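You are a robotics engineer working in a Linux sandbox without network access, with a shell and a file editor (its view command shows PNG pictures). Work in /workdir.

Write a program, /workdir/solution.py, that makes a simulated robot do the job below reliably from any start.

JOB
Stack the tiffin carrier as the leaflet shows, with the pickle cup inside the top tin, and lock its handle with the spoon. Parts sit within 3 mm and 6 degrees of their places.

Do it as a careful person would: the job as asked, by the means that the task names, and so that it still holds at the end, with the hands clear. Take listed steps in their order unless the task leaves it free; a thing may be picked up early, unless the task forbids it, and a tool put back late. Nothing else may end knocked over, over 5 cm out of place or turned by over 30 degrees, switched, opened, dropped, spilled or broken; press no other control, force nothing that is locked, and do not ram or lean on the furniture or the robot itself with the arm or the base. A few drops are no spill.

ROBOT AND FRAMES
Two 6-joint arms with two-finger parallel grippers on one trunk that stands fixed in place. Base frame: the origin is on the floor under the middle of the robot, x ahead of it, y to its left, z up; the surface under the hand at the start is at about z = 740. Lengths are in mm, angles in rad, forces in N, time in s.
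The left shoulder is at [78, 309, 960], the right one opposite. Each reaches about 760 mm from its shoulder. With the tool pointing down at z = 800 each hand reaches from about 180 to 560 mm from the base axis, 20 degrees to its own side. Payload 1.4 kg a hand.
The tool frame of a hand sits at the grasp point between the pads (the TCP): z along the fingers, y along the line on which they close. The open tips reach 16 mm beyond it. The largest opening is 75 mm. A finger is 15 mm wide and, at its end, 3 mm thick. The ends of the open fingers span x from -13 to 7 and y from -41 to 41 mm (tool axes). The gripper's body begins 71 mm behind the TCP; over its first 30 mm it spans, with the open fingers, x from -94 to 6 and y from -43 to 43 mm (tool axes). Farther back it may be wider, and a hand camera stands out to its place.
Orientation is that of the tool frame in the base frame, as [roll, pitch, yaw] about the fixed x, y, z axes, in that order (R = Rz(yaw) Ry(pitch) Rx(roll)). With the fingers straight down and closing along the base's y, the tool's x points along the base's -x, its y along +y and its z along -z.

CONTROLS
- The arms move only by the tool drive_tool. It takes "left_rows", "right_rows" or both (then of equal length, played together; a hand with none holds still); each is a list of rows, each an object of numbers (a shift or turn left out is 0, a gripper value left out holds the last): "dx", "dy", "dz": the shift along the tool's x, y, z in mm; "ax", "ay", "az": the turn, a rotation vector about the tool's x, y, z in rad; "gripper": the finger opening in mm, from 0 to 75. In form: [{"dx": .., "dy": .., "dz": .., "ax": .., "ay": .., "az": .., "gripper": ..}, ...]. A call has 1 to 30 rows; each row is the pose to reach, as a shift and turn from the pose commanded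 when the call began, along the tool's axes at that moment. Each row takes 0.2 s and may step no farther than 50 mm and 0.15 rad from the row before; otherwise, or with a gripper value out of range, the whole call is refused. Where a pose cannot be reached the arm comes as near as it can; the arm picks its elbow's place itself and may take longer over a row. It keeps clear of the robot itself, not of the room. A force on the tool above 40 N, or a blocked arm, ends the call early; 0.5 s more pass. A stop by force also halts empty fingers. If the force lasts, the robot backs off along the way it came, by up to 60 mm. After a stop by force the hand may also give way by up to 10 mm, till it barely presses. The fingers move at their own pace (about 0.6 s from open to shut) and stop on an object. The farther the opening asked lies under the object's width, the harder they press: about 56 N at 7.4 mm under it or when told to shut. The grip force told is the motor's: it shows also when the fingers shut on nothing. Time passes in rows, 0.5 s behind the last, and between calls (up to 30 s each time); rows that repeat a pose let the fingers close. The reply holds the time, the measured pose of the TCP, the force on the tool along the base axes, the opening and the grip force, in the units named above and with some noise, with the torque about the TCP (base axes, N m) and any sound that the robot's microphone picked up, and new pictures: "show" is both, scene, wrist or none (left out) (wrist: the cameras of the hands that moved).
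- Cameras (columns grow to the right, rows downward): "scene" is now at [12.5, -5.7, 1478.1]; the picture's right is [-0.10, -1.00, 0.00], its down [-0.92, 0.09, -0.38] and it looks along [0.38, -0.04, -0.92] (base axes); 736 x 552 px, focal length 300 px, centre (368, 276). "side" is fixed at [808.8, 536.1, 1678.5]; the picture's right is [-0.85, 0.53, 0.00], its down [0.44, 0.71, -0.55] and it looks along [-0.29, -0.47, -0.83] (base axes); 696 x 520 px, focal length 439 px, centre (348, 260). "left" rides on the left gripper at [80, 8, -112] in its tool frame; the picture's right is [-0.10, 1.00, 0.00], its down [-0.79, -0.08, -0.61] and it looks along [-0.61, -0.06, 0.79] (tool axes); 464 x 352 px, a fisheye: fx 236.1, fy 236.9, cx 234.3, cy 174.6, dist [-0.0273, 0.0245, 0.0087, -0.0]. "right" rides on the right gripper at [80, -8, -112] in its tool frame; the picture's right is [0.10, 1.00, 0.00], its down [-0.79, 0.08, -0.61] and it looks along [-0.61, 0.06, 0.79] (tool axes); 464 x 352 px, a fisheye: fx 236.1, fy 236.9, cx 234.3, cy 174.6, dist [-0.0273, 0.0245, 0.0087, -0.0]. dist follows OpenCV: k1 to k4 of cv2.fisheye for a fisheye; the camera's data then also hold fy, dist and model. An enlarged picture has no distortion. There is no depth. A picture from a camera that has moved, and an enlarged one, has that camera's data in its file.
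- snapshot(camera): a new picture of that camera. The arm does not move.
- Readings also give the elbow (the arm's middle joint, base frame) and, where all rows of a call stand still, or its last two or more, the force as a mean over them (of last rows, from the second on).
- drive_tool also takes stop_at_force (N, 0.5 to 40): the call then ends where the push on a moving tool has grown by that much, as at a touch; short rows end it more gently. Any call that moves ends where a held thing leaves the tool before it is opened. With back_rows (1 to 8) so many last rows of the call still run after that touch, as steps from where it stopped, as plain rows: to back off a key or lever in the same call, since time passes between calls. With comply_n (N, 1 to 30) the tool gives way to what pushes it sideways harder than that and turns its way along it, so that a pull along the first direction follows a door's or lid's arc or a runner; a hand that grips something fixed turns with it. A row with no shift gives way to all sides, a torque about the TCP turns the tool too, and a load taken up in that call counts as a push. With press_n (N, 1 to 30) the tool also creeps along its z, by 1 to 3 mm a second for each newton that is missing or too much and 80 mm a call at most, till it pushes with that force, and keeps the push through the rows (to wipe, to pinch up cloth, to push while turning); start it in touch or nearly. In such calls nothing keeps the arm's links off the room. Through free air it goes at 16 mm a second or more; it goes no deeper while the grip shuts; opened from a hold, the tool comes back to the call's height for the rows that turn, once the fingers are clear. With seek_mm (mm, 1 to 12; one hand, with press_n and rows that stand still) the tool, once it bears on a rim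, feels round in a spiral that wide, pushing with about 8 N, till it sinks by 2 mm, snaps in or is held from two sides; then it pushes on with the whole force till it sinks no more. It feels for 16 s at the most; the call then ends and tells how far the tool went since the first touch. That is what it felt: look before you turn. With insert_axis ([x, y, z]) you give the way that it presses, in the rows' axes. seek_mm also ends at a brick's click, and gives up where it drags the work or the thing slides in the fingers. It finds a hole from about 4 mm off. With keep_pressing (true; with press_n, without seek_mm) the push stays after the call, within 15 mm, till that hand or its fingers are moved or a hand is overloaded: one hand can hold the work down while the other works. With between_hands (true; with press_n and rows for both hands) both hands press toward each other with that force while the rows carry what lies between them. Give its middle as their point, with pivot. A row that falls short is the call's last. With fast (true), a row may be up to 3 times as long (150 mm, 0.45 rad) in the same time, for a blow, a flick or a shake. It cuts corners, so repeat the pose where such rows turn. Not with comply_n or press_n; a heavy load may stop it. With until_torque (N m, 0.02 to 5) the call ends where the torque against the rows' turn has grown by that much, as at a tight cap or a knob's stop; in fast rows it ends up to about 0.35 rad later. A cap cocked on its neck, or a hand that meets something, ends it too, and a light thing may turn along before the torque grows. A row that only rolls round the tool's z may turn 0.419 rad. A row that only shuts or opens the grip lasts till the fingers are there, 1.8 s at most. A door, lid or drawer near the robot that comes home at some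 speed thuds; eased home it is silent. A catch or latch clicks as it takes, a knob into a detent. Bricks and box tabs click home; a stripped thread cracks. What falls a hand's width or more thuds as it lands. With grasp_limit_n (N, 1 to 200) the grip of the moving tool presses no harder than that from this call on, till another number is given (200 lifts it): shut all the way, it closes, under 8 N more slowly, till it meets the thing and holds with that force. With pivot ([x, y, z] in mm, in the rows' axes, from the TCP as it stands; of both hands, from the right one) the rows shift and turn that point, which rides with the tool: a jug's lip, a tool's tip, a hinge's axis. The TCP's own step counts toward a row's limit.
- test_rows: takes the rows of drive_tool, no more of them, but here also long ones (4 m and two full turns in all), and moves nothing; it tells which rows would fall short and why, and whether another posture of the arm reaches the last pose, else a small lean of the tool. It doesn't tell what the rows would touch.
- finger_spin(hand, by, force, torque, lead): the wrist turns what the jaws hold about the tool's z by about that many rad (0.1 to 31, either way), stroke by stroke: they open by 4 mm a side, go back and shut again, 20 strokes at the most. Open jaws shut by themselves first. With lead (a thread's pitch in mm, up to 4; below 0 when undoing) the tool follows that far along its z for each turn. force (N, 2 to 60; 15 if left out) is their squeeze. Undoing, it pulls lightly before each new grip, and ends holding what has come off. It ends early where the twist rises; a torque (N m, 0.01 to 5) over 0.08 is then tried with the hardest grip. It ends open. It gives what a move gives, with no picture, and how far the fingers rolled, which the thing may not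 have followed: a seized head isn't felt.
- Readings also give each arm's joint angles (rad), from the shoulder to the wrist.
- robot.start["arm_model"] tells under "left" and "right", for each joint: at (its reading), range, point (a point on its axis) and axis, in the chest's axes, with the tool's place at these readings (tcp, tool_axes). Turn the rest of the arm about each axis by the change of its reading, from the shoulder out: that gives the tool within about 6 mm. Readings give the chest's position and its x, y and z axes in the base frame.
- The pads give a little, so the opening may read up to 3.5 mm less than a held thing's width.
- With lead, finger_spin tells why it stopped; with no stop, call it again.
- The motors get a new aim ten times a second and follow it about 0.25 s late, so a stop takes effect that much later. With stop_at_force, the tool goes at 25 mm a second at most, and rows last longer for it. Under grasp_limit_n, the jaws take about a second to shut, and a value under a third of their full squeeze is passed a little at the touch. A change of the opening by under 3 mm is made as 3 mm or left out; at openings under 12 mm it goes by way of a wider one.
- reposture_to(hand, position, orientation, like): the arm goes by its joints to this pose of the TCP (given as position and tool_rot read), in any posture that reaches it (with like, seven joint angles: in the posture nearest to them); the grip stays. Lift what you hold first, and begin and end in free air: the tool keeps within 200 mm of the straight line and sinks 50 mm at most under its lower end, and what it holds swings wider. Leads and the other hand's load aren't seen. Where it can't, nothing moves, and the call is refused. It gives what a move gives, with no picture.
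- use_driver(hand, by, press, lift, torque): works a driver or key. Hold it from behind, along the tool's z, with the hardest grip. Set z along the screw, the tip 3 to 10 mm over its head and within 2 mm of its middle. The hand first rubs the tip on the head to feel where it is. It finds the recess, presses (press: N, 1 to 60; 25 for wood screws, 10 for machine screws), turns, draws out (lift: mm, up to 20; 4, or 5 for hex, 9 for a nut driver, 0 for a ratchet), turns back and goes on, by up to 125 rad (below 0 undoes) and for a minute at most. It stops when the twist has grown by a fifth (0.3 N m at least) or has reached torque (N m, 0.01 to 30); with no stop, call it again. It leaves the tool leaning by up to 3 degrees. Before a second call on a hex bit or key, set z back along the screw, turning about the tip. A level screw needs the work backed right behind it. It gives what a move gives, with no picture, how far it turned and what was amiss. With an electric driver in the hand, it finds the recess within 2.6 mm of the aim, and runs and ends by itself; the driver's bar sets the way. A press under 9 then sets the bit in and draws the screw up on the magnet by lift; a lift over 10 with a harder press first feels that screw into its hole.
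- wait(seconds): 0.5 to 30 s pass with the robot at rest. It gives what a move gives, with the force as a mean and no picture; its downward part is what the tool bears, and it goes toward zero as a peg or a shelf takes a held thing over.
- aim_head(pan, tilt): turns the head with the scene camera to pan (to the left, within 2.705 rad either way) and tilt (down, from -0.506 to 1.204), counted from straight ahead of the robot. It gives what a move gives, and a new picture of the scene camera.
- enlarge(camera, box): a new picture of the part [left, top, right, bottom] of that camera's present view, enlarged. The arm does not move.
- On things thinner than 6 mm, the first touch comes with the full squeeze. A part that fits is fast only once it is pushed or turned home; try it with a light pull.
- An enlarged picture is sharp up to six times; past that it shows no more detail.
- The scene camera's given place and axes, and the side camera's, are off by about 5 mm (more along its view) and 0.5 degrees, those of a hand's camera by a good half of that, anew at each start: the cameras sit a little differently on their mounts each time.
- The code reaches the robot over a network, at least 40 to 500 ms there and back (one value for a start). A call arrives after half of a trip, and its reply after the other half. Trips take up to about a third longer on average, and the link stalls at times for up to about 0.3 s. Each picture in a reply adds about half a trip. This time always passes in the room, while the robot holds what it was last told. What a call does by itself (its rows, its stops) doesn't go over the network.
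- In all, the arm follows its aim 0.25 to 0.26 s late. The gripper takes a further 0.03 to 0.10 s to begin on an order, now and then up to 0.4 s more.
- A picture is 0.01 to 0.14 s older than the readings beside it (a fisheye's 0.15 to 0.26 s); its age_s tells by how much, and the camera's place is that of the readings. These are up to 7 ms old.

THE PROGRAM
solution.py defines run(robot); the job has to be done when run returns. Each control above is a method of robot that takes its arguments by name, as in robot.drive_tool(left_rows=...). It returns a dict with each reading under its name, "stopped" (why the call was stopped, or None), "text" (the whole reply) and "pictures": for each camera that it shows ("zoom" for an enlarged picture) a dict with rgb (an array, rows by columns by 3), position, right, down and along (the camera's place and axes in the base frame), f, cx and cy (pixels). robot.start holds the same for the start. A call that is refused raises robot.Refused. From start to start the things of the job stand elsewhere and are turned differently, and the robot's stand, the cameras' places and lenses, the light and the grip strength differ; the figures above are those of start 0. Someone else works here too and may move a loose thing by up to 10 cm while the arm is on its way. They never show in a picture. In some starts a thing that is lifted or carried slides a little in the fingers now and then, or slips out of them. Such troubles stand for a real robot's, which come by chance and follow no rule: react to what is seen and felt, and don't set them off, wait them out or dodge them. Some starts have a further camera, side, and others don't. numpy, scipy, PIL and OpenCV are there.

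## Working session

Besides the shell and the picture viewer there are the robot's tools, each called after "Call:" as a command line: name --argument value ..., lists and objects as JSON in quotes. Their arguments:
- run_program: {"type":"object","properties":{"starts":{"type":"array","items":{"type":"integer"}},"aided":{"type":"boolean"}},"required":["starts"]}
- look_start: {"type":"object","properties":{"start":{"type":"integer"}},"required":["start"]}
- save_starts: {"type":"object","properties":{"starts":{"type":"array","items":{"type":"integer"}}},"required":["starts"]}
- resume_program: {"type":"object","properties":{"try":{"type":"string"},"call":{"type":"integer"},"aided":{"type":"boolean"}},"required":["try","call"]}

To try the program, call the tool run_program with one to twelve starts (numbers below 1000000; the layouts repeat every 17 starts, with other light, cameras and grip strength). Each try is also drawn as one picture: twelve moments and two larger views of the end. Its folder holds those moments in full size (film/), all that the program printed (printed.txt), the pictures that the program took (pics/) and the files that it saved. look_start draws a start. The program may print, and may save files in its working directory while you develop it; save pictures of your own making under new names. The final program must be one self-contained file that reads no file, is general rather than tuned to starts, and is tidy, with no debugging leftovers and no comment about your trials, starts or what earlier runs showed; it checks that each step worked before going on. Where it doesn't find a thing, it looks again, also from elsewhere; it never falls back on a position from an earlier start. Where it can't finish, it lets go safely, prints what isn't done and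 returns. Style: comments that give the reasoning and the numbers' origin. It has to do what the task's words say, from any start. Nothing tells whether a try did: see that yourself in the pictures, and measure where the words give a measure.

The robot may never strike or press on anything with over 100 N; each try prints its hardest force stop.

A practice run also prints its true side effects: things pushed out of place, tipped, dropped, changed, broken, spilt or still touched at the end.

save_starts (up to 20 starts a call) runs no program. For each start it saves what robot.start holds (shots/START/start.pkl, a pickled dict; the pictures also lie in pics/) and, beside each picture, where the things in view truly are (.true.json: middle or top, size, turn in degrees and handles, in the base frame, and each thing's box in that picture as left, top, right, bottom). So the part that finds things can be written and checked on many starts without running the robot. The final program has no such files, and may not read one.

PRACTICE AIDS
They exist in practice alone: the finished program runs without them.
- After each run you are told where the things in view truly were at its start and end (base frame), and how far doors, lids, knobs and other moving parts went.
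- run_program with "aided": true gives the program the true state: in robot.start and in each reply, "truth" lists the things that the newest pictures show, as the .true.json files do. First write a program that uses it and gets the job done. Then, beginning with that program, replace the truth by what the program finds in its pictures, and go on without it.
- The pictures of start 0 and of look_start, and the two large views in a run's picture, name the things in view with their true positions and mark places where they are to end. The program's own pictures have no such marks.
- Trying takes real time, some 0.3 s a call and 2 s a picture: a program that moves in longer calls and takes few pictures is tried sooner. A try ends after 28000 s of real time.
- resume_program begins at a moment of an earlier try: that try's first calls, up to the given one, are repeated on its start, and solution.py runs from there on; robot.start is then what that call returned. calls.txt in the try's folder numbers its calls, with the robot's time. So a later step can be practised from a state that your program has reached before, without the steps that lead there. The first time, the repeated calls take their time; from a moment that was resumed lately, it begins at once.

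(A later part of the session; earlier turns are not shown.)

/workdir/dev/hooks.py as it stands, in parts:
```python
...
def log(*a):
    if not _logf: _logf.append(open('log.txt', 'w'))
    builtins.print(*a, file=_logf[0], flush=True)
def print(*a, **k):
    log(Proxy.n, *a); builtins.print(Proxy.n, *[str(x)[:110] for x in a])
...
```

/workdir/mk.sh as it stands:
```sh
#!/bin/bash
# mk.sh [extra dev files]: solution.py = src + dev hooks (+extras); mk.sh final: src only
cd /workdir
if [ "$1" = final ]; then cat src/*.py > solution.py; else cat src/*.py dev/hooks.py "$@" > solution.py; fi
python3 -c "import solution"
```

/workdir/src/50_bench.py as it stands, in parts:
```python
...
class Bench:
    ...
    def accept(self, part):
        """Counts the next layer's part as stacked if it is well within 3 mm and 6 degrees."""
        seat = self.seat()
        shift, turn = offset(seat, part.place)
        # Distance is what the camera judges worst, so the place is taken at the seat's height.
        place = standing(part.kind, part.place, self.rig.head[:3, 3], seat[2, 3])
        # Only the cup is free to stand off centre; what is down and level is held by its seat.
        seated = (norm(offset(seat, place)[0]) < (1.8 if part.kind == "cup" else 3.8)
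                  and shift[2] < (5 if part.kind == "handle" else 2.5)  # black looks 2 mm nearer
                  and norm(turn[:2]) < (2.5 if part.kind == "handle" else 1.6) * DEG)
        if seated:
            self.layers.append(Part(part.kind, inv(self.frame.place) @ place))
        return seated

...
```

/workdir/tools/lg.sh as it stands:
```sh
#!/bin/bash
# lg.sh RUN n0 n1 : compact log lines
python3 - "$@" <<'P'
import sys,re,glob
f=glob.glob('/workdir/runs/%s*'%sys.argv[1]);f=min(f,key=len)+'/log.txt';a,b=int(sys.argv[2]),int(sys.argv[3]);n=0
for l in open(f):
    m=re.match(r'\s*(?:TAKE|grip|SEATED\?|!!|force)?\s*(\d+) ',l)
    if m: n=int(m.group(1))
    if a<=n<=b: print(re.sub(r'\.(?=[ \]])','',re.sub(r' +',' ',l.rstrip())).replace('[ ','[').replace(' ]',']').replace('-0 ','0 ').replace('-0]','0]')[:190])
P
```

View /workdir/runs/052_start166/film.png

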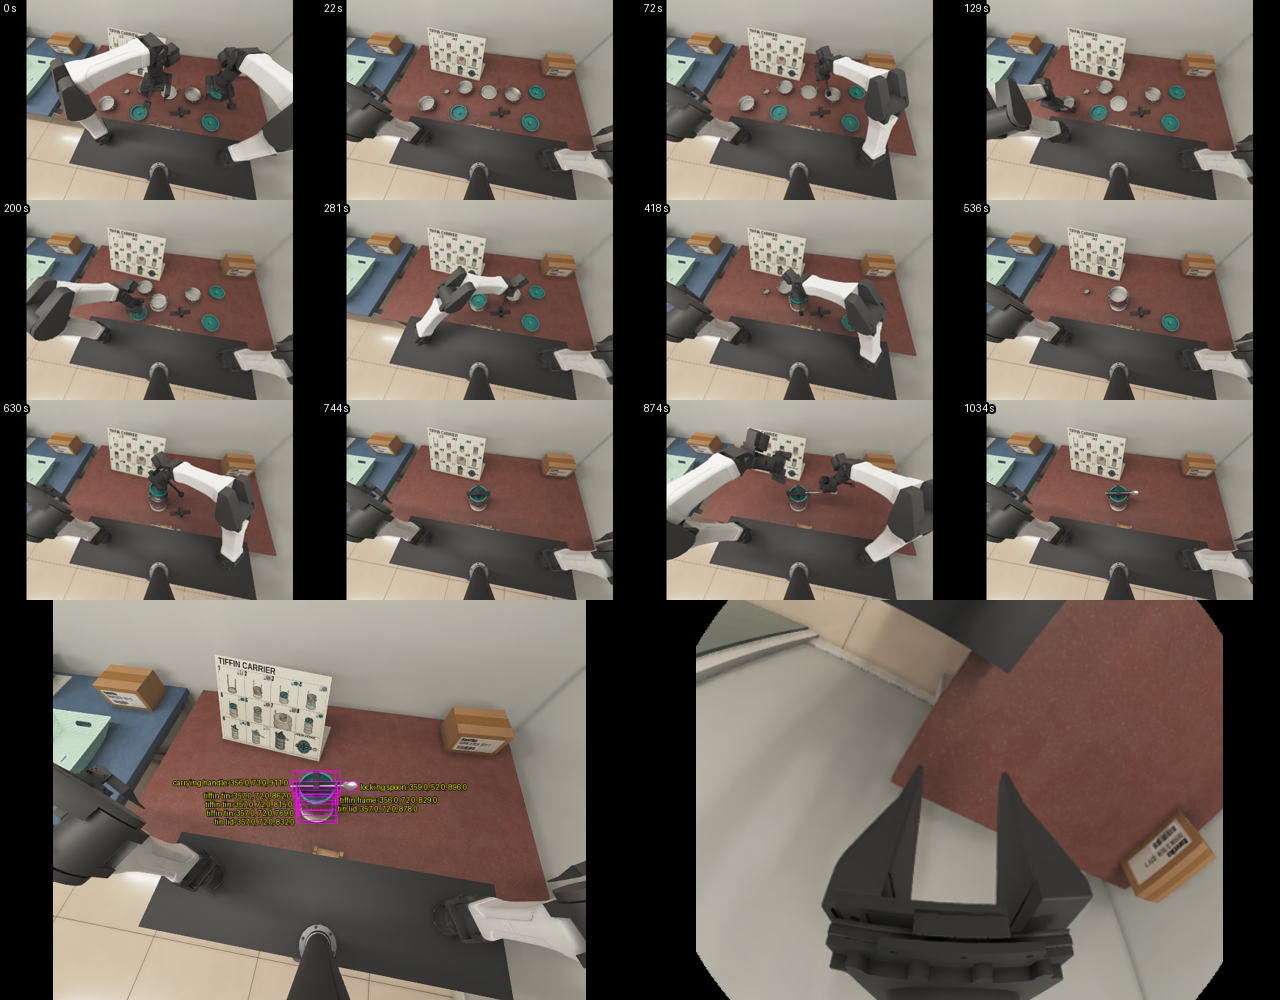

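```bash
cd /workdir; python3 tools/t_cupe.py '052_*' '048_*' '045_*' '041_*' | tail -30; ls runs/051_start174; grep -c . runs/051_start174/calls.txt; cat runs/051_start174/printed.txt
```

```text
039_start34 est [2.  1.6] first [2. 2. 1. 1.] last [2. 2. 1. 1.] 180
039_start47 est [1.4 1. ] first [2. 1. 1. 1.] last [1. 2. 0. 1.] 190
039_start49 est [0.3 2. ] first [ 0.  2. -1.  1.] last [ 0.  2. -1.  2.] 254
040_start39 est [ 1.6 -0. ] first [1. 0. 1. 0.] last [ 2. -1.  1.  1.] 294
040_start63 est [0.2 1.5] first [0. 1. 0. 2.] last [ 0.  1. -1.  2.] 195
040_start66 est [0.4 2.3] first [0. 2. 0. 1.] last [1. 2. 0. 1.] 364
041_start69 est [ 1.8 -0.7] first [ 2. -1.  1.  0.] last [ 2. -1.  1.  0.] 363
041_start70 est [1.8 0.9] first [2. 1. 1. 0.] last [2. 1. 1. 0.] 330
041_start74 est [20.6 29.9] first [ 117. -130.  116. -129.] last [ 117. -130.  116. -129.] 24
041_start77 est [ 4.7 23.3] first [ 8. 22.  7. 23.] last [ 8. 22.  7. 23.] 21
043_start76 est [0.2 1.8] first [0. 2. 0. 2.] last [ 0.  1. -1.  2.] 170
043_start83 est [0.5 0.9] first [1. 0. 0. 1.] last [1. 2. 0. 1.] 436
043_start89 est [0.8 0.2] first [1. 1. 0. 1.] last [2. 1. 1. 1.] 46
043_start91 est [1.1 0.7] first [1. 1. 0. 1.] last [1. 2. 0. 1.] 178
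044_start103 est [1.4 0.3] first [1. 1. 0. 1.] last [2. 1. 0. 1.] 264
044_start104 est [0.4 1.8] first [1. 2. 0. 1.] last [1. 2. 0. 2.] 138
044_start108 est [ 1.1 -0.9] first [ 1. -1.  0. -1.] last [ 2. -1.  1. -1.] 144
044_start97 est [1.  1.9] first [1. 1. 0. 1.] last [1. 2. 0. 2.] 180
046_start122 est [-0.2 -1.4] first [-1. -2. -2. -1.] last [-1. -3. -1. -2.] 188
046_start127 est [0.2 1.6] first [ 1.  2. -1.  2.] last [ 0.  2. -1.  2.] 157
046_start128 est [-0.5  0.8] first [-1.  1. -1.  2.] last [-1.  1. -2.  1.] 176
046_start129 est [1.  1.5] first [1. 2. 0. 2.] last [1. 2. 0. 1.] 223
048_start135 est [ 0.  -0.7] first [ 0. -1.  0. -1.] last [ 0. -1. -1. -2.] 258
048_start142 est [1.6 0.6] first [2. 0. 1. 0.] last [2. 1. 0. 0.] 394
052_start162 est [1.  0.9] first [1. 1. 0. 0.] last [1. 2. 0. 1.] 189
052_start178 est [-0.6  0.6] first [-1.  1. -1.  2.] last [-1.  1. -1.  2.] 214
117 [1.06, 0.83, 1.85, -0.62, 0.89, -0.53, 1.9, -0.51, 0.96, -0.52] [1.93, 3.53, 10.73, 12.22, 10.73, 12.14, 10.73, 12.22, 10.72, 12.15]
est-true [-0.8  1.4] [ 8.9 14.7]
calls.txt
film
film.png
pics
printed.txt
solution.py
555
```

```bash
cd /workdir; python3 - <<'E'
import glob,re,numpy as np
first=[];later=[]
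for d in sorted(glob.glob('runs/04[34568]_*')+glob.glob('runs/05[02]_*')):
    try: t=open(d+'/log.txt').read()
    except: continue
    M=[(np.array(m[1].split(),float),m[2]) for m in re.finditer(r'SEATED\? \d+ 5 cup \[(.*?)\] \[.*?\]\n +-> (\w+)',t)]
    if M:
        first.append(M[0][0][:2]); later+=[m[0][:2] for m in M[1:]]
        if len(M)>1: print(d[5:],[(m[0][:2].tolist(),m[1][0]) for m in M])
F=np.array(first);print(len(F),np.median(F,0),np.percentile(np.hypot(*F.T),[50,75,85,90,95]).round(2))
L=np.array(later);print(len(L),np.median(L,0),np.sort(np.hypot(*L.T)).round(1))
E
```

```text
043_start80 [([1.8, -0.9], 'F'), ([1.7, 0.6], 'F'), ([1.0, 0.8], 'T')]
043_start91 [([1.0, -1.7], 'F'), ([0.9, 0.9], 'T')]
044_start100 [([1.0, 1.5], 'F'), ([0.3, -0.8], 'T')]
044_start102 [([0.1, 2.1], 'F'), ([1.5, -0.0], 'T')]
045_start114 [([1.6, 2.1], 'F'), ([1.7, -1.0], 'F'), ([1.6, -0.4], 'T')]
045_start115 [([1.1, 1.5], 'F'), ([0.9, -0.4], 'T')]
045_start116 [([0.9, 2.4], 'F'), ([1.7, 0.4], 'F'), ([0.6, -0.6], 'T')]
045_start120 [([0.7, 0.4], 'T'), ([0.7, 0.4], 'T')]
046_start124 [([0.7, 1.8], 'F'), ([0.7, 0.0], 'T')]
046_start131 [([1.8, 2.2], 'F'), ([2.6, 1.0], 'F'), ([2.7, 0.4], 'F'), ([2.2, 0.3], 'F'), ([1.8, -0.8], 'F'), ([2.3, -0.1], 'F'), ([1.4, -0.2], 'T')]
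048_start142 [([0.3, 2.5], 'F'), ([0.9, 0.3], 'T')]
050_start150 [([1.7, -1.4], 'F'), ([0.4, -0.7], 'T')]
050_start151 [([0.1, 2.4], 'F'), ([-0.3, -0.6], 'T')]
050_start156 [([-0.2, 0.7], 'T'), ([-0.4, 0.7], 'T')]
050_start161 [([-1.1, 1.8], 'F'), ([0.3, 0.1], 'T')]
82 [0.2 0.6] [1.15 1.57 1.84 2.01 2.39]
23 [1. 0.] [0.3 0.7 0.7 0.8 0.8 0.8 0.8 0.9 0.9 1.  1.3 1.3 1.4 1.5 1.6 1.7 1.8 2.
 2.  2.2 2.3 2.7 2.8]
```

```bash
cd /workdir; sed -i 's/(1.8 if part.kind == "cup" else 3.8)/(1.5 if part.kind == "cup" else 3.8)/' src/50_bench.py; ./mk.sh; awk 'length>100' src/*.py; python3 -c "print([(s,s%17) for s in range(173,215)])"
```

```text
[(173, 3), (174, 4), (175, 5), (176, 6), (177, 7), (178, 8), (179, 9), (180, 10), (181, 11), (182, 12), (183, 13), (184, 14), (185, 15), (186, 16), (187, 0), (188, 1), (189, 2), (190, 3), (191, 4), (192, 5), (193, 6), (194, 7), (195, 8), (196, 9), (197, 10), (198, 11), (199, 12), (200, 13), (201, 14), (202, 15), (203, 16), (204, 0), (205, 1), (206, 2), (207, 3), (208, 4), (209, 5), (210, 6), (211, 7), (212, 8), (213, 9), (214, 10)]
```

Call:
run_program --starts '[173,175,177,179,180,181,182,183,184,185,186,193]'

```text
start 173: the program ran to its end; ended at 901 s after 535 calls; force stops 0; side effects: none; picture: runs/053_start173/film.png
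truly, at the start (base frame, mm): tiffin frame middle [517.0, 80.0, 829.0], turned 7.0 degrees; tiffin tin middle [523.0, 293.0, 764.0], turned -115.0 degrees; tin lid middle [345.0, 227.0, 750.0], turned 165.0 degrees; tiffin tin middle [655.0, -92.0, 764.0], turned 170.0 degrees; tin lid middle [423.0, -92.0, 750.0], turned 45.0 degrees; tiffin tin middle [466.0, 494.0, 764.0], turned 69.0 degrees; tin lid middle [422.0, -283.0, 750.0], turned 75.0 degrees; pickle cup middle [293.0, 452.0, 752.0], turned -162.0 degrees; carrying handle middle [335.0, 70.0, 763.0], turned -90.0 degrees; locking spoon middle [244.0, 38.0, 761.0], turned -95.0 degrees; spoon rest middle [245.0, 43.0, 752.0], turned -95.0 degrees
truly, at the end (base frame, mm): tiffin frame middle [372.0, -7.0, 829.0], turned 89.0 degrees; tiffin tin middle [373.0, -7.0, 815.0], turned 89.0 degrees; tin lid middle [373.0, -8.0, 878.0], turned -176.0 degrees; tiffin tin middle [373.0, -8.0, 862.0], turned -92.0 degrees; tin lid middle [372.0, -8.0, 832.0], turned -167.0 degrees; tiffin tin middle [373.0, -7.0, 769.0], turned -91.0 degrees; tin lid middle [374.0, -7.0, 785.0], turned 124.0 degrees; pickle cup middle [373.0, -8.0, 854.0], turned 27.0 degrees; carrying handle middle [373.0, -6.0, 911.0], turned -91.0 degrees; locking spoon middle [371.0, -26.0, 896.0], turned -92.0 degrees
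lid@27 han@55 fra@83 tin@114 ok lid@153 ok tin@195 ok lid@236 ok tin@271 ok cup@312 ok lid@353 ok han@390 ok spo@432 spo@493 cpu 110

start 175: the program ran to its end; ended at 1377 s after 699 calls; force stops 0; side effects: none; picture: runs/053_start175/film.png
truly, at the start (base frame, mm): tiffin frame middle [522.0, 108.0, 829.0], turned -101.0 degrees; tiffin tin middle [587.0, 333.0, 764.0], turned 153.0 degrees; tin lid middle [420.0, 285.0, 750.0], turned -90.0 degrees; tiffin tin middle [684.0, -93.0, 764.0], turned 90.0 degrees; tin lid middle [485.0, -57.0, 750.0], turned -151.0 degrees; tiffin tin middle [566.0, 505.0, 764.0], turned -86.0 degrees; tin lid middle [401.0, -255.0, 750.0], turned 44.0 degrees; pickle cup middle [317.0, 375.0, 752.0], turned 167.0 degrees; carrying handle middle [392.0, 121.0, 763.0], turned 81.0 degrees; locking spoon middle [292.0, 59.0, 761.0], turned -93.0 degrees; spoon rest middle [293.0, 64.0, 752.0], turned -93.0 degrees
truly, at the end (base frame, mm): tiffin frame middle [407.0, 2.0, 829.0], turned -91.0 degrees; tiffin tin middle [408.0, 2.0, 815.0], turned 89.0 degrees; tin lid middle [408.0, 1.0, 785.0], turned -31.0 degrees; tiffin tin middle [408.0, 1.0, 862.0], turned 89.0 degrees; tin lid middle [408.0, 1.0, 878.0], turned -163.0 degrees; tiffin tin middle [408.0, 1.0, 769.0], turned 89.0 degrees; tin lid middle [408.0, 1.0, 832.0], turned 93.0 degrees; pickle cup middle [408.0, 2.0, 854.0], turned 7.0 degrees; carrying handle middle [407.0, 2.0, 911.0], turned -91.0 degrees; locking spoon middle [406.0, -18.0, 896.0], turned -92.0 degrees
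lid@24 han@53 fra@87 tin@121 ok lid@166 ok tin@204 ok lid@243 ok tin@282 tin@314 ok cup@364 ok lid@418 ok han@458 han@489 ok spo@538 spo@608 spo@672 cpu 160

start 177: the program ran to its end; ended at 1088 s after 608 calls; force stops 0; side effects: none; picture: runs/053_start177/film.png
truly, at the start (base frame, mm): tiffin frame middle [567.0, 101.0, 829.0], turned -84.0 degrees; tiffin tin middle [529.0, 279.0, 764.0], turned -52.0 degrees; tin lid middle [334.0, 223.0, 750.0], turned -98.0 degrees; tiffin tin middle [556.0, -68.0, 764.0], turned 23.0 degrees; tin lid middle [313.0, -231.0, 750.0], turned -114.0 degrees; tiffin tin middle [514.0, 496.0, 764.0], turned 77.0 degrees; tin lid middle [554.0, -297.0, 750.0], turned 24.0 degrees; pickle cup middle [311.0, 400.0, 752.0], turned 30.0 degrees; carrying handle middle [413.0, 97.0, 763.0], turned -178.0 degrees; locking spoon middle [293.0, 0.0, 761.0], turned -80.0 degrees; spoon rest middle [293.0, 5.0, 752.0], turned -80.0 degrees
truly, at the end (base frame, mm): tiffin frame middle [417.0, 6.0, 829.0], turned -91.0 degrees; tiffin tin middle [418.0, 7.0, 862.0], turned -91.0 degrees; tin lid middle [419.0, 6.0, 832.0], turned -150.0 degrees; tiffin tin middle [417.0, 7.0, 769.0], turned 89.0 degrees; tin lid middle [418.0, 7.0, 878.0], turned -145.0 degrees; tiffin tin middle [418.0, 6.0, 815.0], turned -91.0 degrees; tin lid middle [418.0, 7.0, 785.0], turned 33.0 degrees; pickle cup middle [419.0, 7.0, 854.0], turned 10.0 degrees; carrying handle middle [418.0, 7.0, 911.0], turned 89.0 degrees; locking spoon middle [415.0, -14.0, 896.0], turned -91.0 degrees
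han@29 fra@62 tin@94 ok lid@143 ok tin@183 ok lid@226 ok tin@264 ok cup@301 NO cup@361 ok lid@395 ok han@437 ok spo@477 spo@539 spo@580 cpu 129

start 179: the program ran to its end; ended at 1148 s after 599 calls; force stops 0; side effects: none; picture: runs/053_start179/film.png
truly, at the start (base frame, mm): tiffin frame middle [399.0, 119.0, 829.0], turned -96.0 degrees; tiffin tin middle [462.0, 293.0, 764.0], turned -53.0 degrees; tin lid middle [234.0, 314.0, 750.0], turned 11.0 degrees; tiffin tin middle [645.0, 57.0, 764.0], turned -18.0 degrees; tin lid middle [341.0, -62.0, 750.0], turned -128.0 degrees; tiffin tin middle [416.0, 520.0, 764.0], turned -148.0 degrees; tin lid middle [633.0, -159.0, 750.0], turned 180.0 degrees; pickle cup middle [253.0, 439.0, 752.0], turned 28.0 degrees; carrying handle middle [281.0, 127.0, 763.0], turned -90.0 degrees; locking spoon middle [209.0, 99.0, 761.0], turned -94.0 degrees; spoon rest middle [210.0, 104.0, 752.0], turned -94.0 degrees
truly, at the end (base frame, mm): tiffin frame middle [339.0, -31.0, 829.0], turned -98.0 degrees; tiffin tin middle [340.0, -32.0, 815.0], turned -97.0 degrees; tin lid middle [340.0, -32.0, 832.0], turned -176.0 degrees; tiffin tin middle [341.0, -31.0, 862.0], turned -98.0 degrees; tin lid middle [341.0, -31.0, 785.0], turned -145.0 degrees; tiffin tin middle [340.0, -31.0, 769.0], turned 83.0 degrees; tin lid middle [340.0, -30.0, 878.0], turned -87.0 degrees; pickle cup middle [341.0, -30.0, 854.0], turned -19.0 degrees; carrying handle middle [340.0, -30.0, 911.0], turned 82.0 degrees; locking spoon middle [336.0, -51.0, 896.0], turned -98.0 degrees
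lid@24 fra@51 tin@86 ok lid@125 ok tin@159 ok lid@201 ok tin@240 ok cup@283 ok lid@327 ok han@366 han@393 ok spo@446 spo@523 spo@573 cpu 132

start 180: the program ran to its end; ended at 1136 s after 560 calls; force stops 0; side effects: none; picture: runs/053_start180/film.png
truly, at the start (base frame, mm): tiffin frame middle [404.0, 7.0, 829.0], turned -95.0 degrees; tiffin tin middle [520.0, 186.0, 764.0], turned -118.0 degrees; tin lid middle [312.0, 173.0, 750.0], turned -92.0 degrees; tiffin tin middle [586.0, -75.0, 764.0], turned 104.0 degrees; tin lid middle [340.0, -147.0, 750.0], turned -79.0 degrees; tiffin tin middle [366.0, 466.0, 764.0], turned -42.0 degrees; tin lid middle [364.0, -316.0, 750.0], turned 48.0 degrees; pickle cup middle [316.0, 278.0, 752.0], turned -176.0 degrees; carrying handle middle [285.0, 20.0, 763.0], turned -90.0 degrees; locking spoon middle [194.0, -52.0, 761.0], turned -75.0 degrees; spoon rest middle [193.0, -47.0, 752.0], turned -75.0 degrees
truly, at the end (base frame, mm): tiffin frame middle [362.0, 0.0, 829.0], turned -93.0 degrees; tiffin tin middle [362.0, 0.0, 815.0], turned 86.0 degrees; tin lid middle [363.0, 0.0, 879.0], turned -47.0 degrees; tiffin tin middle [363.0, 0.0, 862.0], turned -94.0 degrees; tin lid middle [362.0, 1.0, 832.0], turned -72.0 degrees; tiffin tin middle [362.0, -1.0, 769.0], turned -92.0 degrees; tin lid middle [362.0, 0.0, 785.0], turned 118.0 degrees; pickle cup middle [361.0, -1.0, 854.0], turned -166.0 degrees; carrying handle middle [363.0, 2.0, 912.0], turned -93.0 degrees; locking spoon middle [361.0, -18.0, 896.0], turned -94.0 degrees
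han@25 fra@53 tin@93 ok lid@136 ok tin@173 ok lid@217 ok tin@254 ok cup@293 ok lid@333 ok han@377 ok spo@432 spo@503 cpu 113

start 181: the program ran to its end; ended at 1056 s after 598 calls; force stops 0; side effects: none; picture: runs/053_start181/film.png
truly, at the start (base frame, mm): tiffin frame middle [523.0, 144.0, 829.0], turned -121.0 degrees; tiffin tin middle [447.0, 354.0, 764.0], turned -94.0 degrees; tin lid middle [301.0, 364.0, 750.0], turned -106.0 degrees; tiffin tin middle [550.0, -72.0, 764.0], turned 84.0 degrees; tin lid middle [377.0, -52.0, 750.0], turned -103.0 degrees; tiffin tin middle [535.0, 531.0, 764.0], turned 146.0 degrees; tin lid middle [395.0, -218.0, 750.0], turned 8.0 degrees; pickle cup middle [344.0, 506.0, 752.0], turned -25.0 degrees; carrying handle middle [352.0, 175.0, 763.0], turned -80.0 degrees; locking spoon middle [257.0, 147.0, 761.0], turned -96.0 degrees; spoon rest middle [258.0, 153.0, 752.0], turned -96.0 degrees
truly, at the end (base frame, mm): tiffin frame middle [366.0, 1.0, 829.0], turned -92.0 degrees; tiffin tin middle [367.0, 0.0, 769.0], turned 88.0 degrees; tin lid middle [366.0, 1.0, 832.0], turned -138.0 degrees; tiffin tin middle [366.0, 2.0, 815.0], turned 88.0 degrees; tin lid middle [365.0, 2.0, 878.0], turned 148.0 degrees; tiffin tin middle [365.0, 1.0, 862.0], turned 88.0 degrees; tin lid middle [367.0, 1.0, 785.0], turned -64.0 degrees; pickle cup middle [365.0, -1.0, 854.0], turned -77.0 degrees; carrying handle middle [366.0, 2.0, 912.0], turned -91.0 degrees; locking spoon middle [364.0, -19.0, 896.0], turned -92.0 degrees; spoon rest middle [258.0, 153.0, 752.0], turned -96.0 degrees
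31 Trying again: the lid isn't where it was
lid@28 lid@38 fra@66 tin@101 ok lid@142 ok tin@174 tin@204 ok lid@242 ok tin@280 ok cup@323 ok lid@362 ok han@398 ok spo@444 spo@502 spo@563 cpu 144

start 182: the program ran to its end; ended at 1088 s after 489 calls; force stops 0; side effects: none; picture: runs/053_start182/film.png
truly, at the start (base frame, mm): tiffin frame middle [429.0, 139.0, 829.0], turned -138.0 degrees; tiffin tin middle [440.0, 395.0, 764.0], turned -100.0 degrees; tin lid middle [276.0, 513.0, 750.0], turned -131.0 degrees; tiffin tin middle [621.0, 35.0, 764.0], turned -163.0 degrees; tin lid middle [283.0, -151.0, 750.0], turned -150.0 degrees; tiffin tin middle [457.0, 602.0, 764.0], turned -140.0 degrees; tin lid middle [529.0, -197.0, 750.0], turned -171.0 degrees; pickle cup middle [263.0, 370.0, 752.0], turned -13.0 degrees; carrying handle middle [281.0, 167.0, 763.0], turned -87.0 degrees; locking spoon middle [202.0, 190.0, 761.0], turned -98.0 degrees; spoon rest middle [203.0, 195.0, 752.0], turned -98.0 degrees; leaflet middle [706.0, 419.0, 873.0], turned -81.0 degrees
truly, at the end (base frame, mm): tiffin frame middle [362.0, 1.0, 829.0], turned -96.0 degrees; tiffin tin middle [363.0, 0.0, 769.0], turned 84.0 degrees; tin lid middle [364.0, 0.0, 785.0], turned 103.0 degrees; tiffin tin middle [363.0, 1.0, 862.0], turned 84.0 degrees; tin lid middle [363.0, 1.0, 878.0], turned 163.0 degrees; tiffin tin middle [364.0, 1.0, 815.0], turned 84.0 degrees; tin lid middle [364.0, 1.0, 832.0], turned -97.0 degrees; pickle cup middle [363.0, 1.0, 854.0], turned -178.0 degrees; carrying handle middle [363.0, 2.0, 911.0], turned -96.0 degrees; locking spoon middle [359.0, -18.0, 896.0], turned -96.0 degrees; spoon rest middle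 [203.0, 195.0, 752.0], turned -98.0 degrees
fra@28 tin@58 ok lid@100 ok tin@138 ok lid@176 ok tin@216 ok cup@250 NO cup@279 ok lid@306 ok han@344 ok spo@383 spo@439 cpu 100

start 183: the program ran to its end; ended at 996 s after 602 calls; force stops 0; side effects: none; picture: runs/053_start183/film.png
truly, at the start (base frame, mm): tiffin frame middle [461.0, 11.0, 829.0], turned -72.0 degrees; tiffin tin middle [453.0, 188.0, 764.0], turned -91.0 degrees; tin lid middle [261.0, 190.0, 750.0], turned -110.0 degrees; tiffin tin middle [451.0, -160.0, 764.0], turned -169.0 degrees; tin lid middle [271.0, -287.0, 750.0], turned -78.0 degrees; tiffin tin middle [281.0, 419.0, 764.0], turned -106.0 degrees; tin lid middle [514.0, -344.0, 750.0], turned -65.0 degrees; pickle cup middle [411.0, 324.0, 752.0], turned -102.0 degrees; carrying handle middle [312.0, -90.0, 763.0], turned 107.0 degrees; locking spoon middle [188.0, 3.0, 761.0], turned -93.0 degrees; spoon rest middle [189.0, 8.0, 752.0], turned -93.0 degrees; leaflet middle [674.0, 296.0, 873.0], turned -97.0 degrees
truly, at the end (base frame, mm): tiffin frame middle [366.0, -19.0, 829.0], turned -94.0 degrees; tiffin tin middle [367.0, -19.0, 862.0], turned -94.0 degrees; tin lid middle [367.0, -19.0, 878.0], turned -125.0 degrees; tiffin tin middle [366.0, -18.0, 769.0], turned -94.0 degrees; tin lid middle [366.0, -18.0, 832.0], turned 88.0 degrees; tiffin tin middle [366.0, -19.0, 815.0], turned 86.0 degrees; tin lid middle [367.0, -18.0, 785.0], turned -59.0 degrees; pickle cup middle [366.0, -19.0, 854.0], turned 123.0 degrees; carrying handle middle [367.0, -18.0, 911.0], turned -95.0 degrees; locking spoon middle [364.0, -39.0, 896.0], turned -94.0 degrees
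han@38 fra@69 tin@105 ok lid@151 ok tin@193 ok lid@244 ok tin@284 ok cup@327 ok lid@366 ok han@410 ok spo@467 spo@544 cpu 159

start 184: the program ran to its end; ended at 1018 s after 532 calls; force stops 0; side effects: none; picture: runs/053_start184/film.png
truly, at the start (base frame, mm): tiffin frame middle [543.0, 94.0, 829.0], turned -9.0 degrees; tiffin tin middle [579.0, 292.0, 764.0], turned -77.0 degrees; tin lid middle [420.0, 235.0, 750.0], turned -90.0 degrees; tiffin tin middle [572.0, -114.0, 764.0], turned 43.0 degrees; tin lid middle [405.0, -119.0, 750.0], turned -78.0 degrees; tiffin tin middle [378.0, 464.0, 764.0], turned 109.0 degrees; tin lid middle [546.0, -310.0, 750.0], turned 137.0 degrees; pickle cup middle [400.0, 339.0, 752.0], turned 129.0 degrees; carrying handle middle [407.0, 64.0, 763.0], turned -95.0 degrees; locking spoon middle [294.0, 103.0, 761.0], turned -90.0 degrees; spoon rest middle [294.0, 109.0, 752.0], turned -90.0 degrees
truly, at the end (base frame, mm): tiffin frame middle [401.0, 2.0, 829.0], turned -92.0 degrees; tiffin tin middle [402.0, 3.0, 862.0], turned -92.0 degrees; tin lid middle [402.0, 0.0, 785.0], turned -43.0 degrees; tiffin tin middle [402.0, 1.0, 815.0], turned 88.0 degrees; tin lid middle [402.0, 2.0, 832.0], turned -10.0 degrees; tiffin tin middle [402.0, 1.0, 769.0], turned -92.0 degrees; tin lid middle [402.0, 3.0, 878.0], turned -175.0 degrees; pickle cup middle [401.0, 2.0, 854.0], turned 106.0 degrees; carrying handle middle [402.0, 3.0, 911.0], turned 88.0 degrees; locking spoon middle [399.0, -17.0, 896.0], turned -92.0 degrees
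lid@27 han@51 fra@79 tin@108 ok lid@144 ok tin@182 ok lid@223 ok tin@261 ok cup@301 ok lid@333 ok han@375 ok spo@425 spo@489 cpu 122

start 185: the program ran to its end; ended at 1135 s after 587 calls; force stops 0; side effects: none; picture: runs/053_start185/film.png
truly, at the start (base frame, mm): tiffin frame middle [504.0, 44.0, 829.0], turned 86.0 degrees; tiffin tin middle [472.0, 220.0, 764.0], turned 95.0 degrees; tin lid middle [227.0, 248.0, 750.0], turned -89.0 degrees; tiffin tin middle [561.0, -105.0, 764.0], turned 2.0 degrees; tin lid middle [313.0, -162.0, 750.0], turned 0.0 degrees; tiffin tin middle [420.0, 388.0, 764.0], turned -32.0 degrees; tin lid middle [542.0, -285.0, 750.0], turned 19.0 degrees; pickle cup middle [292.0, 356.0, 752.0], turned -19.0 degrees; carrying handle middle [349.0, 114.0, 763.0], turned -94.0 degrees; locking spoon middle [203.0, 42.0, 761.0], turned -113.0 degrees; spoon rest middle [205.0, 47.0, 752.0], turned -113.0 degrees
truly, at the end (base frame, mm): tiffin frame middle [390.0, -25.0, 829.0], turned 83.0 degrees; tiffin tin middle [391.0, -25.0, 815.0], turned 83.0 degrees; tin lid middle [391.0, -25.0, 878.0], turned -137.0 degrees; tiffin tin middle [391.0, -24.0, 769.0], turned 83.0 degrees; tin lid middle [391.0, -25.0, 832.0], turned -18.0 degrees; tiffin tin middle [391.0, -25.0, 862.0], turned -97.0 degrees; tin lid middle [391.0, -24.0, 785.0], turned 21.0 degrees; pickle cup middle [390.0, -24.0, 854.0], turned 175.0 degrees; carrying handle middle [391.0, -23.0, 911.0], turned -97.0 degrees; locking spoon middle [387.0, -43.0, 896.0], turned -98.0 degrees
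han@31 fra@57 tin@89 ok lid@134 ok tin@173 tin@203 ok lid@248 ok tin@289 ok cup@332 ok lid@368 ok han@425 ok spo@475 spo@534 cpu 180

start 186: the program ran to its end; ended at 1138 s after 653 calls; force stops 0; side effects: none; picture: runs/053_start186/film.png
truly, at the start (base frame, mm): tiffin frame middle [489.0, -29.0, 829.0], turned 58.0 degrees; tiffin tin middle [486.0, 189.0, 764.0], turned -116.0 degrees; tin lid middle [316.0, 144.0, 750.0], turned -75.0 degrees; tiffin tin middle [618.0, -203.0, 764.0], turned 162.0 degrees; tin lid middle [309.0, -177.0, 750.0], turned -88.0 degrees; tiffin tin middle [496.0, 388.0, 764.0], turned 99.0 degrees; tin lid middle [432.0, -349.0, 750.0], turned -159.0 degrees; pickle cup middle [333.0, 308.0, 752.0], turned 14.0 degrees; carrying handle middle [314.0, -22.0, 763.0], turned -104.0 degrees; locking spoon middle [215.0, -43.0, 761.0], turned -92.0 degrees; spoon rest middle [215.0, -38.0, 752.0], turned -92.0 degrees
truly, at the end (base frame, mm): tiffin frame middle [372.0, 3.0, 829.0], turned 88.0 degrees; tiffin tin middle [373.0, 3.0, 862.0], turned 88.0 degrees; tin lid middle [373.0, 2.0, 878.0], turned -77.0 degrees; tiffin tin middle [373.0, 4.0, 769.0], turned -92.0 degrees; tin lid middle [373.0, 3.0, 832.0], turned -102.0 degrees; tiffin tin middle [372.0, 2.0, 815.0], turned -93.0 degrees; tin lid middle [374.0, 4.0, 785.0], turned -111.0 degrees; pickle cup middle [373.0, 2.0, 854.0], turned -157.0 degrees; carrying handle middle [372.0, 3.0, 911.0], turned 88.0 degrees; locking spoon middle [370.0, -16.0, 896.0], turned -93.0 degrees
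328 Trying again: the cup doesn't line up with its place
han@26 fra@53 tin@93 ok lid@131 ok tin@169 ok lid@211 ok tin@245 ok cup@282 cup@344 NO cup@379 ok lid@416 ok han@458 ok spo@500 spo@572 spo@625 cpu 138

start 193: the program ran to its end; ended at 1452 s after 775 calls; force stops 0; side effects: none; picture: runs/053_start193/film.png
truly, at the start (base frame, mm): tiffin frame middle [423.0, -32.0, 829.0], turned 78.0 degrees; tiffin tin middle [474.0, 192.0, 764.0], turned -100.0 degrees; tin lid middle [333.0, 181.0, 750.0], turned -94.0 degrees; tiffin tin middle [544.0, -266.0, 764.0], turned 83.0 degrees; tin lid middle [401.0, -226.0, 750.0], turned -80.0 degrees; tiffin tin middle [432.0, 379.0, 764.0], turned -48.0 degrees; tin lid middle [348.0, -405.0, 750.0], turned -61.0 degrees; pickle cup middle [570.0, -124.0, 752.0], turned 121.0 degrees; carrying handle middle [295.0, -47.0, 763.0], turned -98.0 degrees; locking spoon middle [196.0, 1.0, 761.0], turned -105.0 degrees; spoon rest middle [198.0, 6.0, 752.0], turned -105.0 degrees
truly, at the end (base frame, mm): tiffin frame middle [400.0, 26.0, 829.0], turned 93.0 degrees; tiffin tin middle [400.0, 25.0, 815.0], turned 93.0 degrees; tin lid middle [400.0, 25.0, 785.0], turned -3.0 degrees; tiffin tin middle [401.0, 26.0, 862.0], turned 92.0 degrees; tin lid middle [401.0, 25.0, 832.0], turned -157.0 degrees; tiffin tin middle [399.0, 26.0, 769.0], turned -88.0 degrees; tin lid middle [401.0, 27.0, 878.0], turned -47.0 degrees; pickle cup middle [401.0, 25.0, 854.0], turned 154.0 degrees; carrying handle middle [400.0, 27.0, 911.0], turned 92.0 degrees; locking spoon middle [399.0, 7.0, 896.0], turned -88.0 degrees
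269 Trying again: the tin isn't where it was
han@48 fra@87 tin@125 ok lid@186 ok tin@231 tin@267 tin@280 ok lid@332 ok tin@378 ok cup@434 ok lid@486 ok han@532 han@571 ok spo@625 spo@709 cpu 231
```

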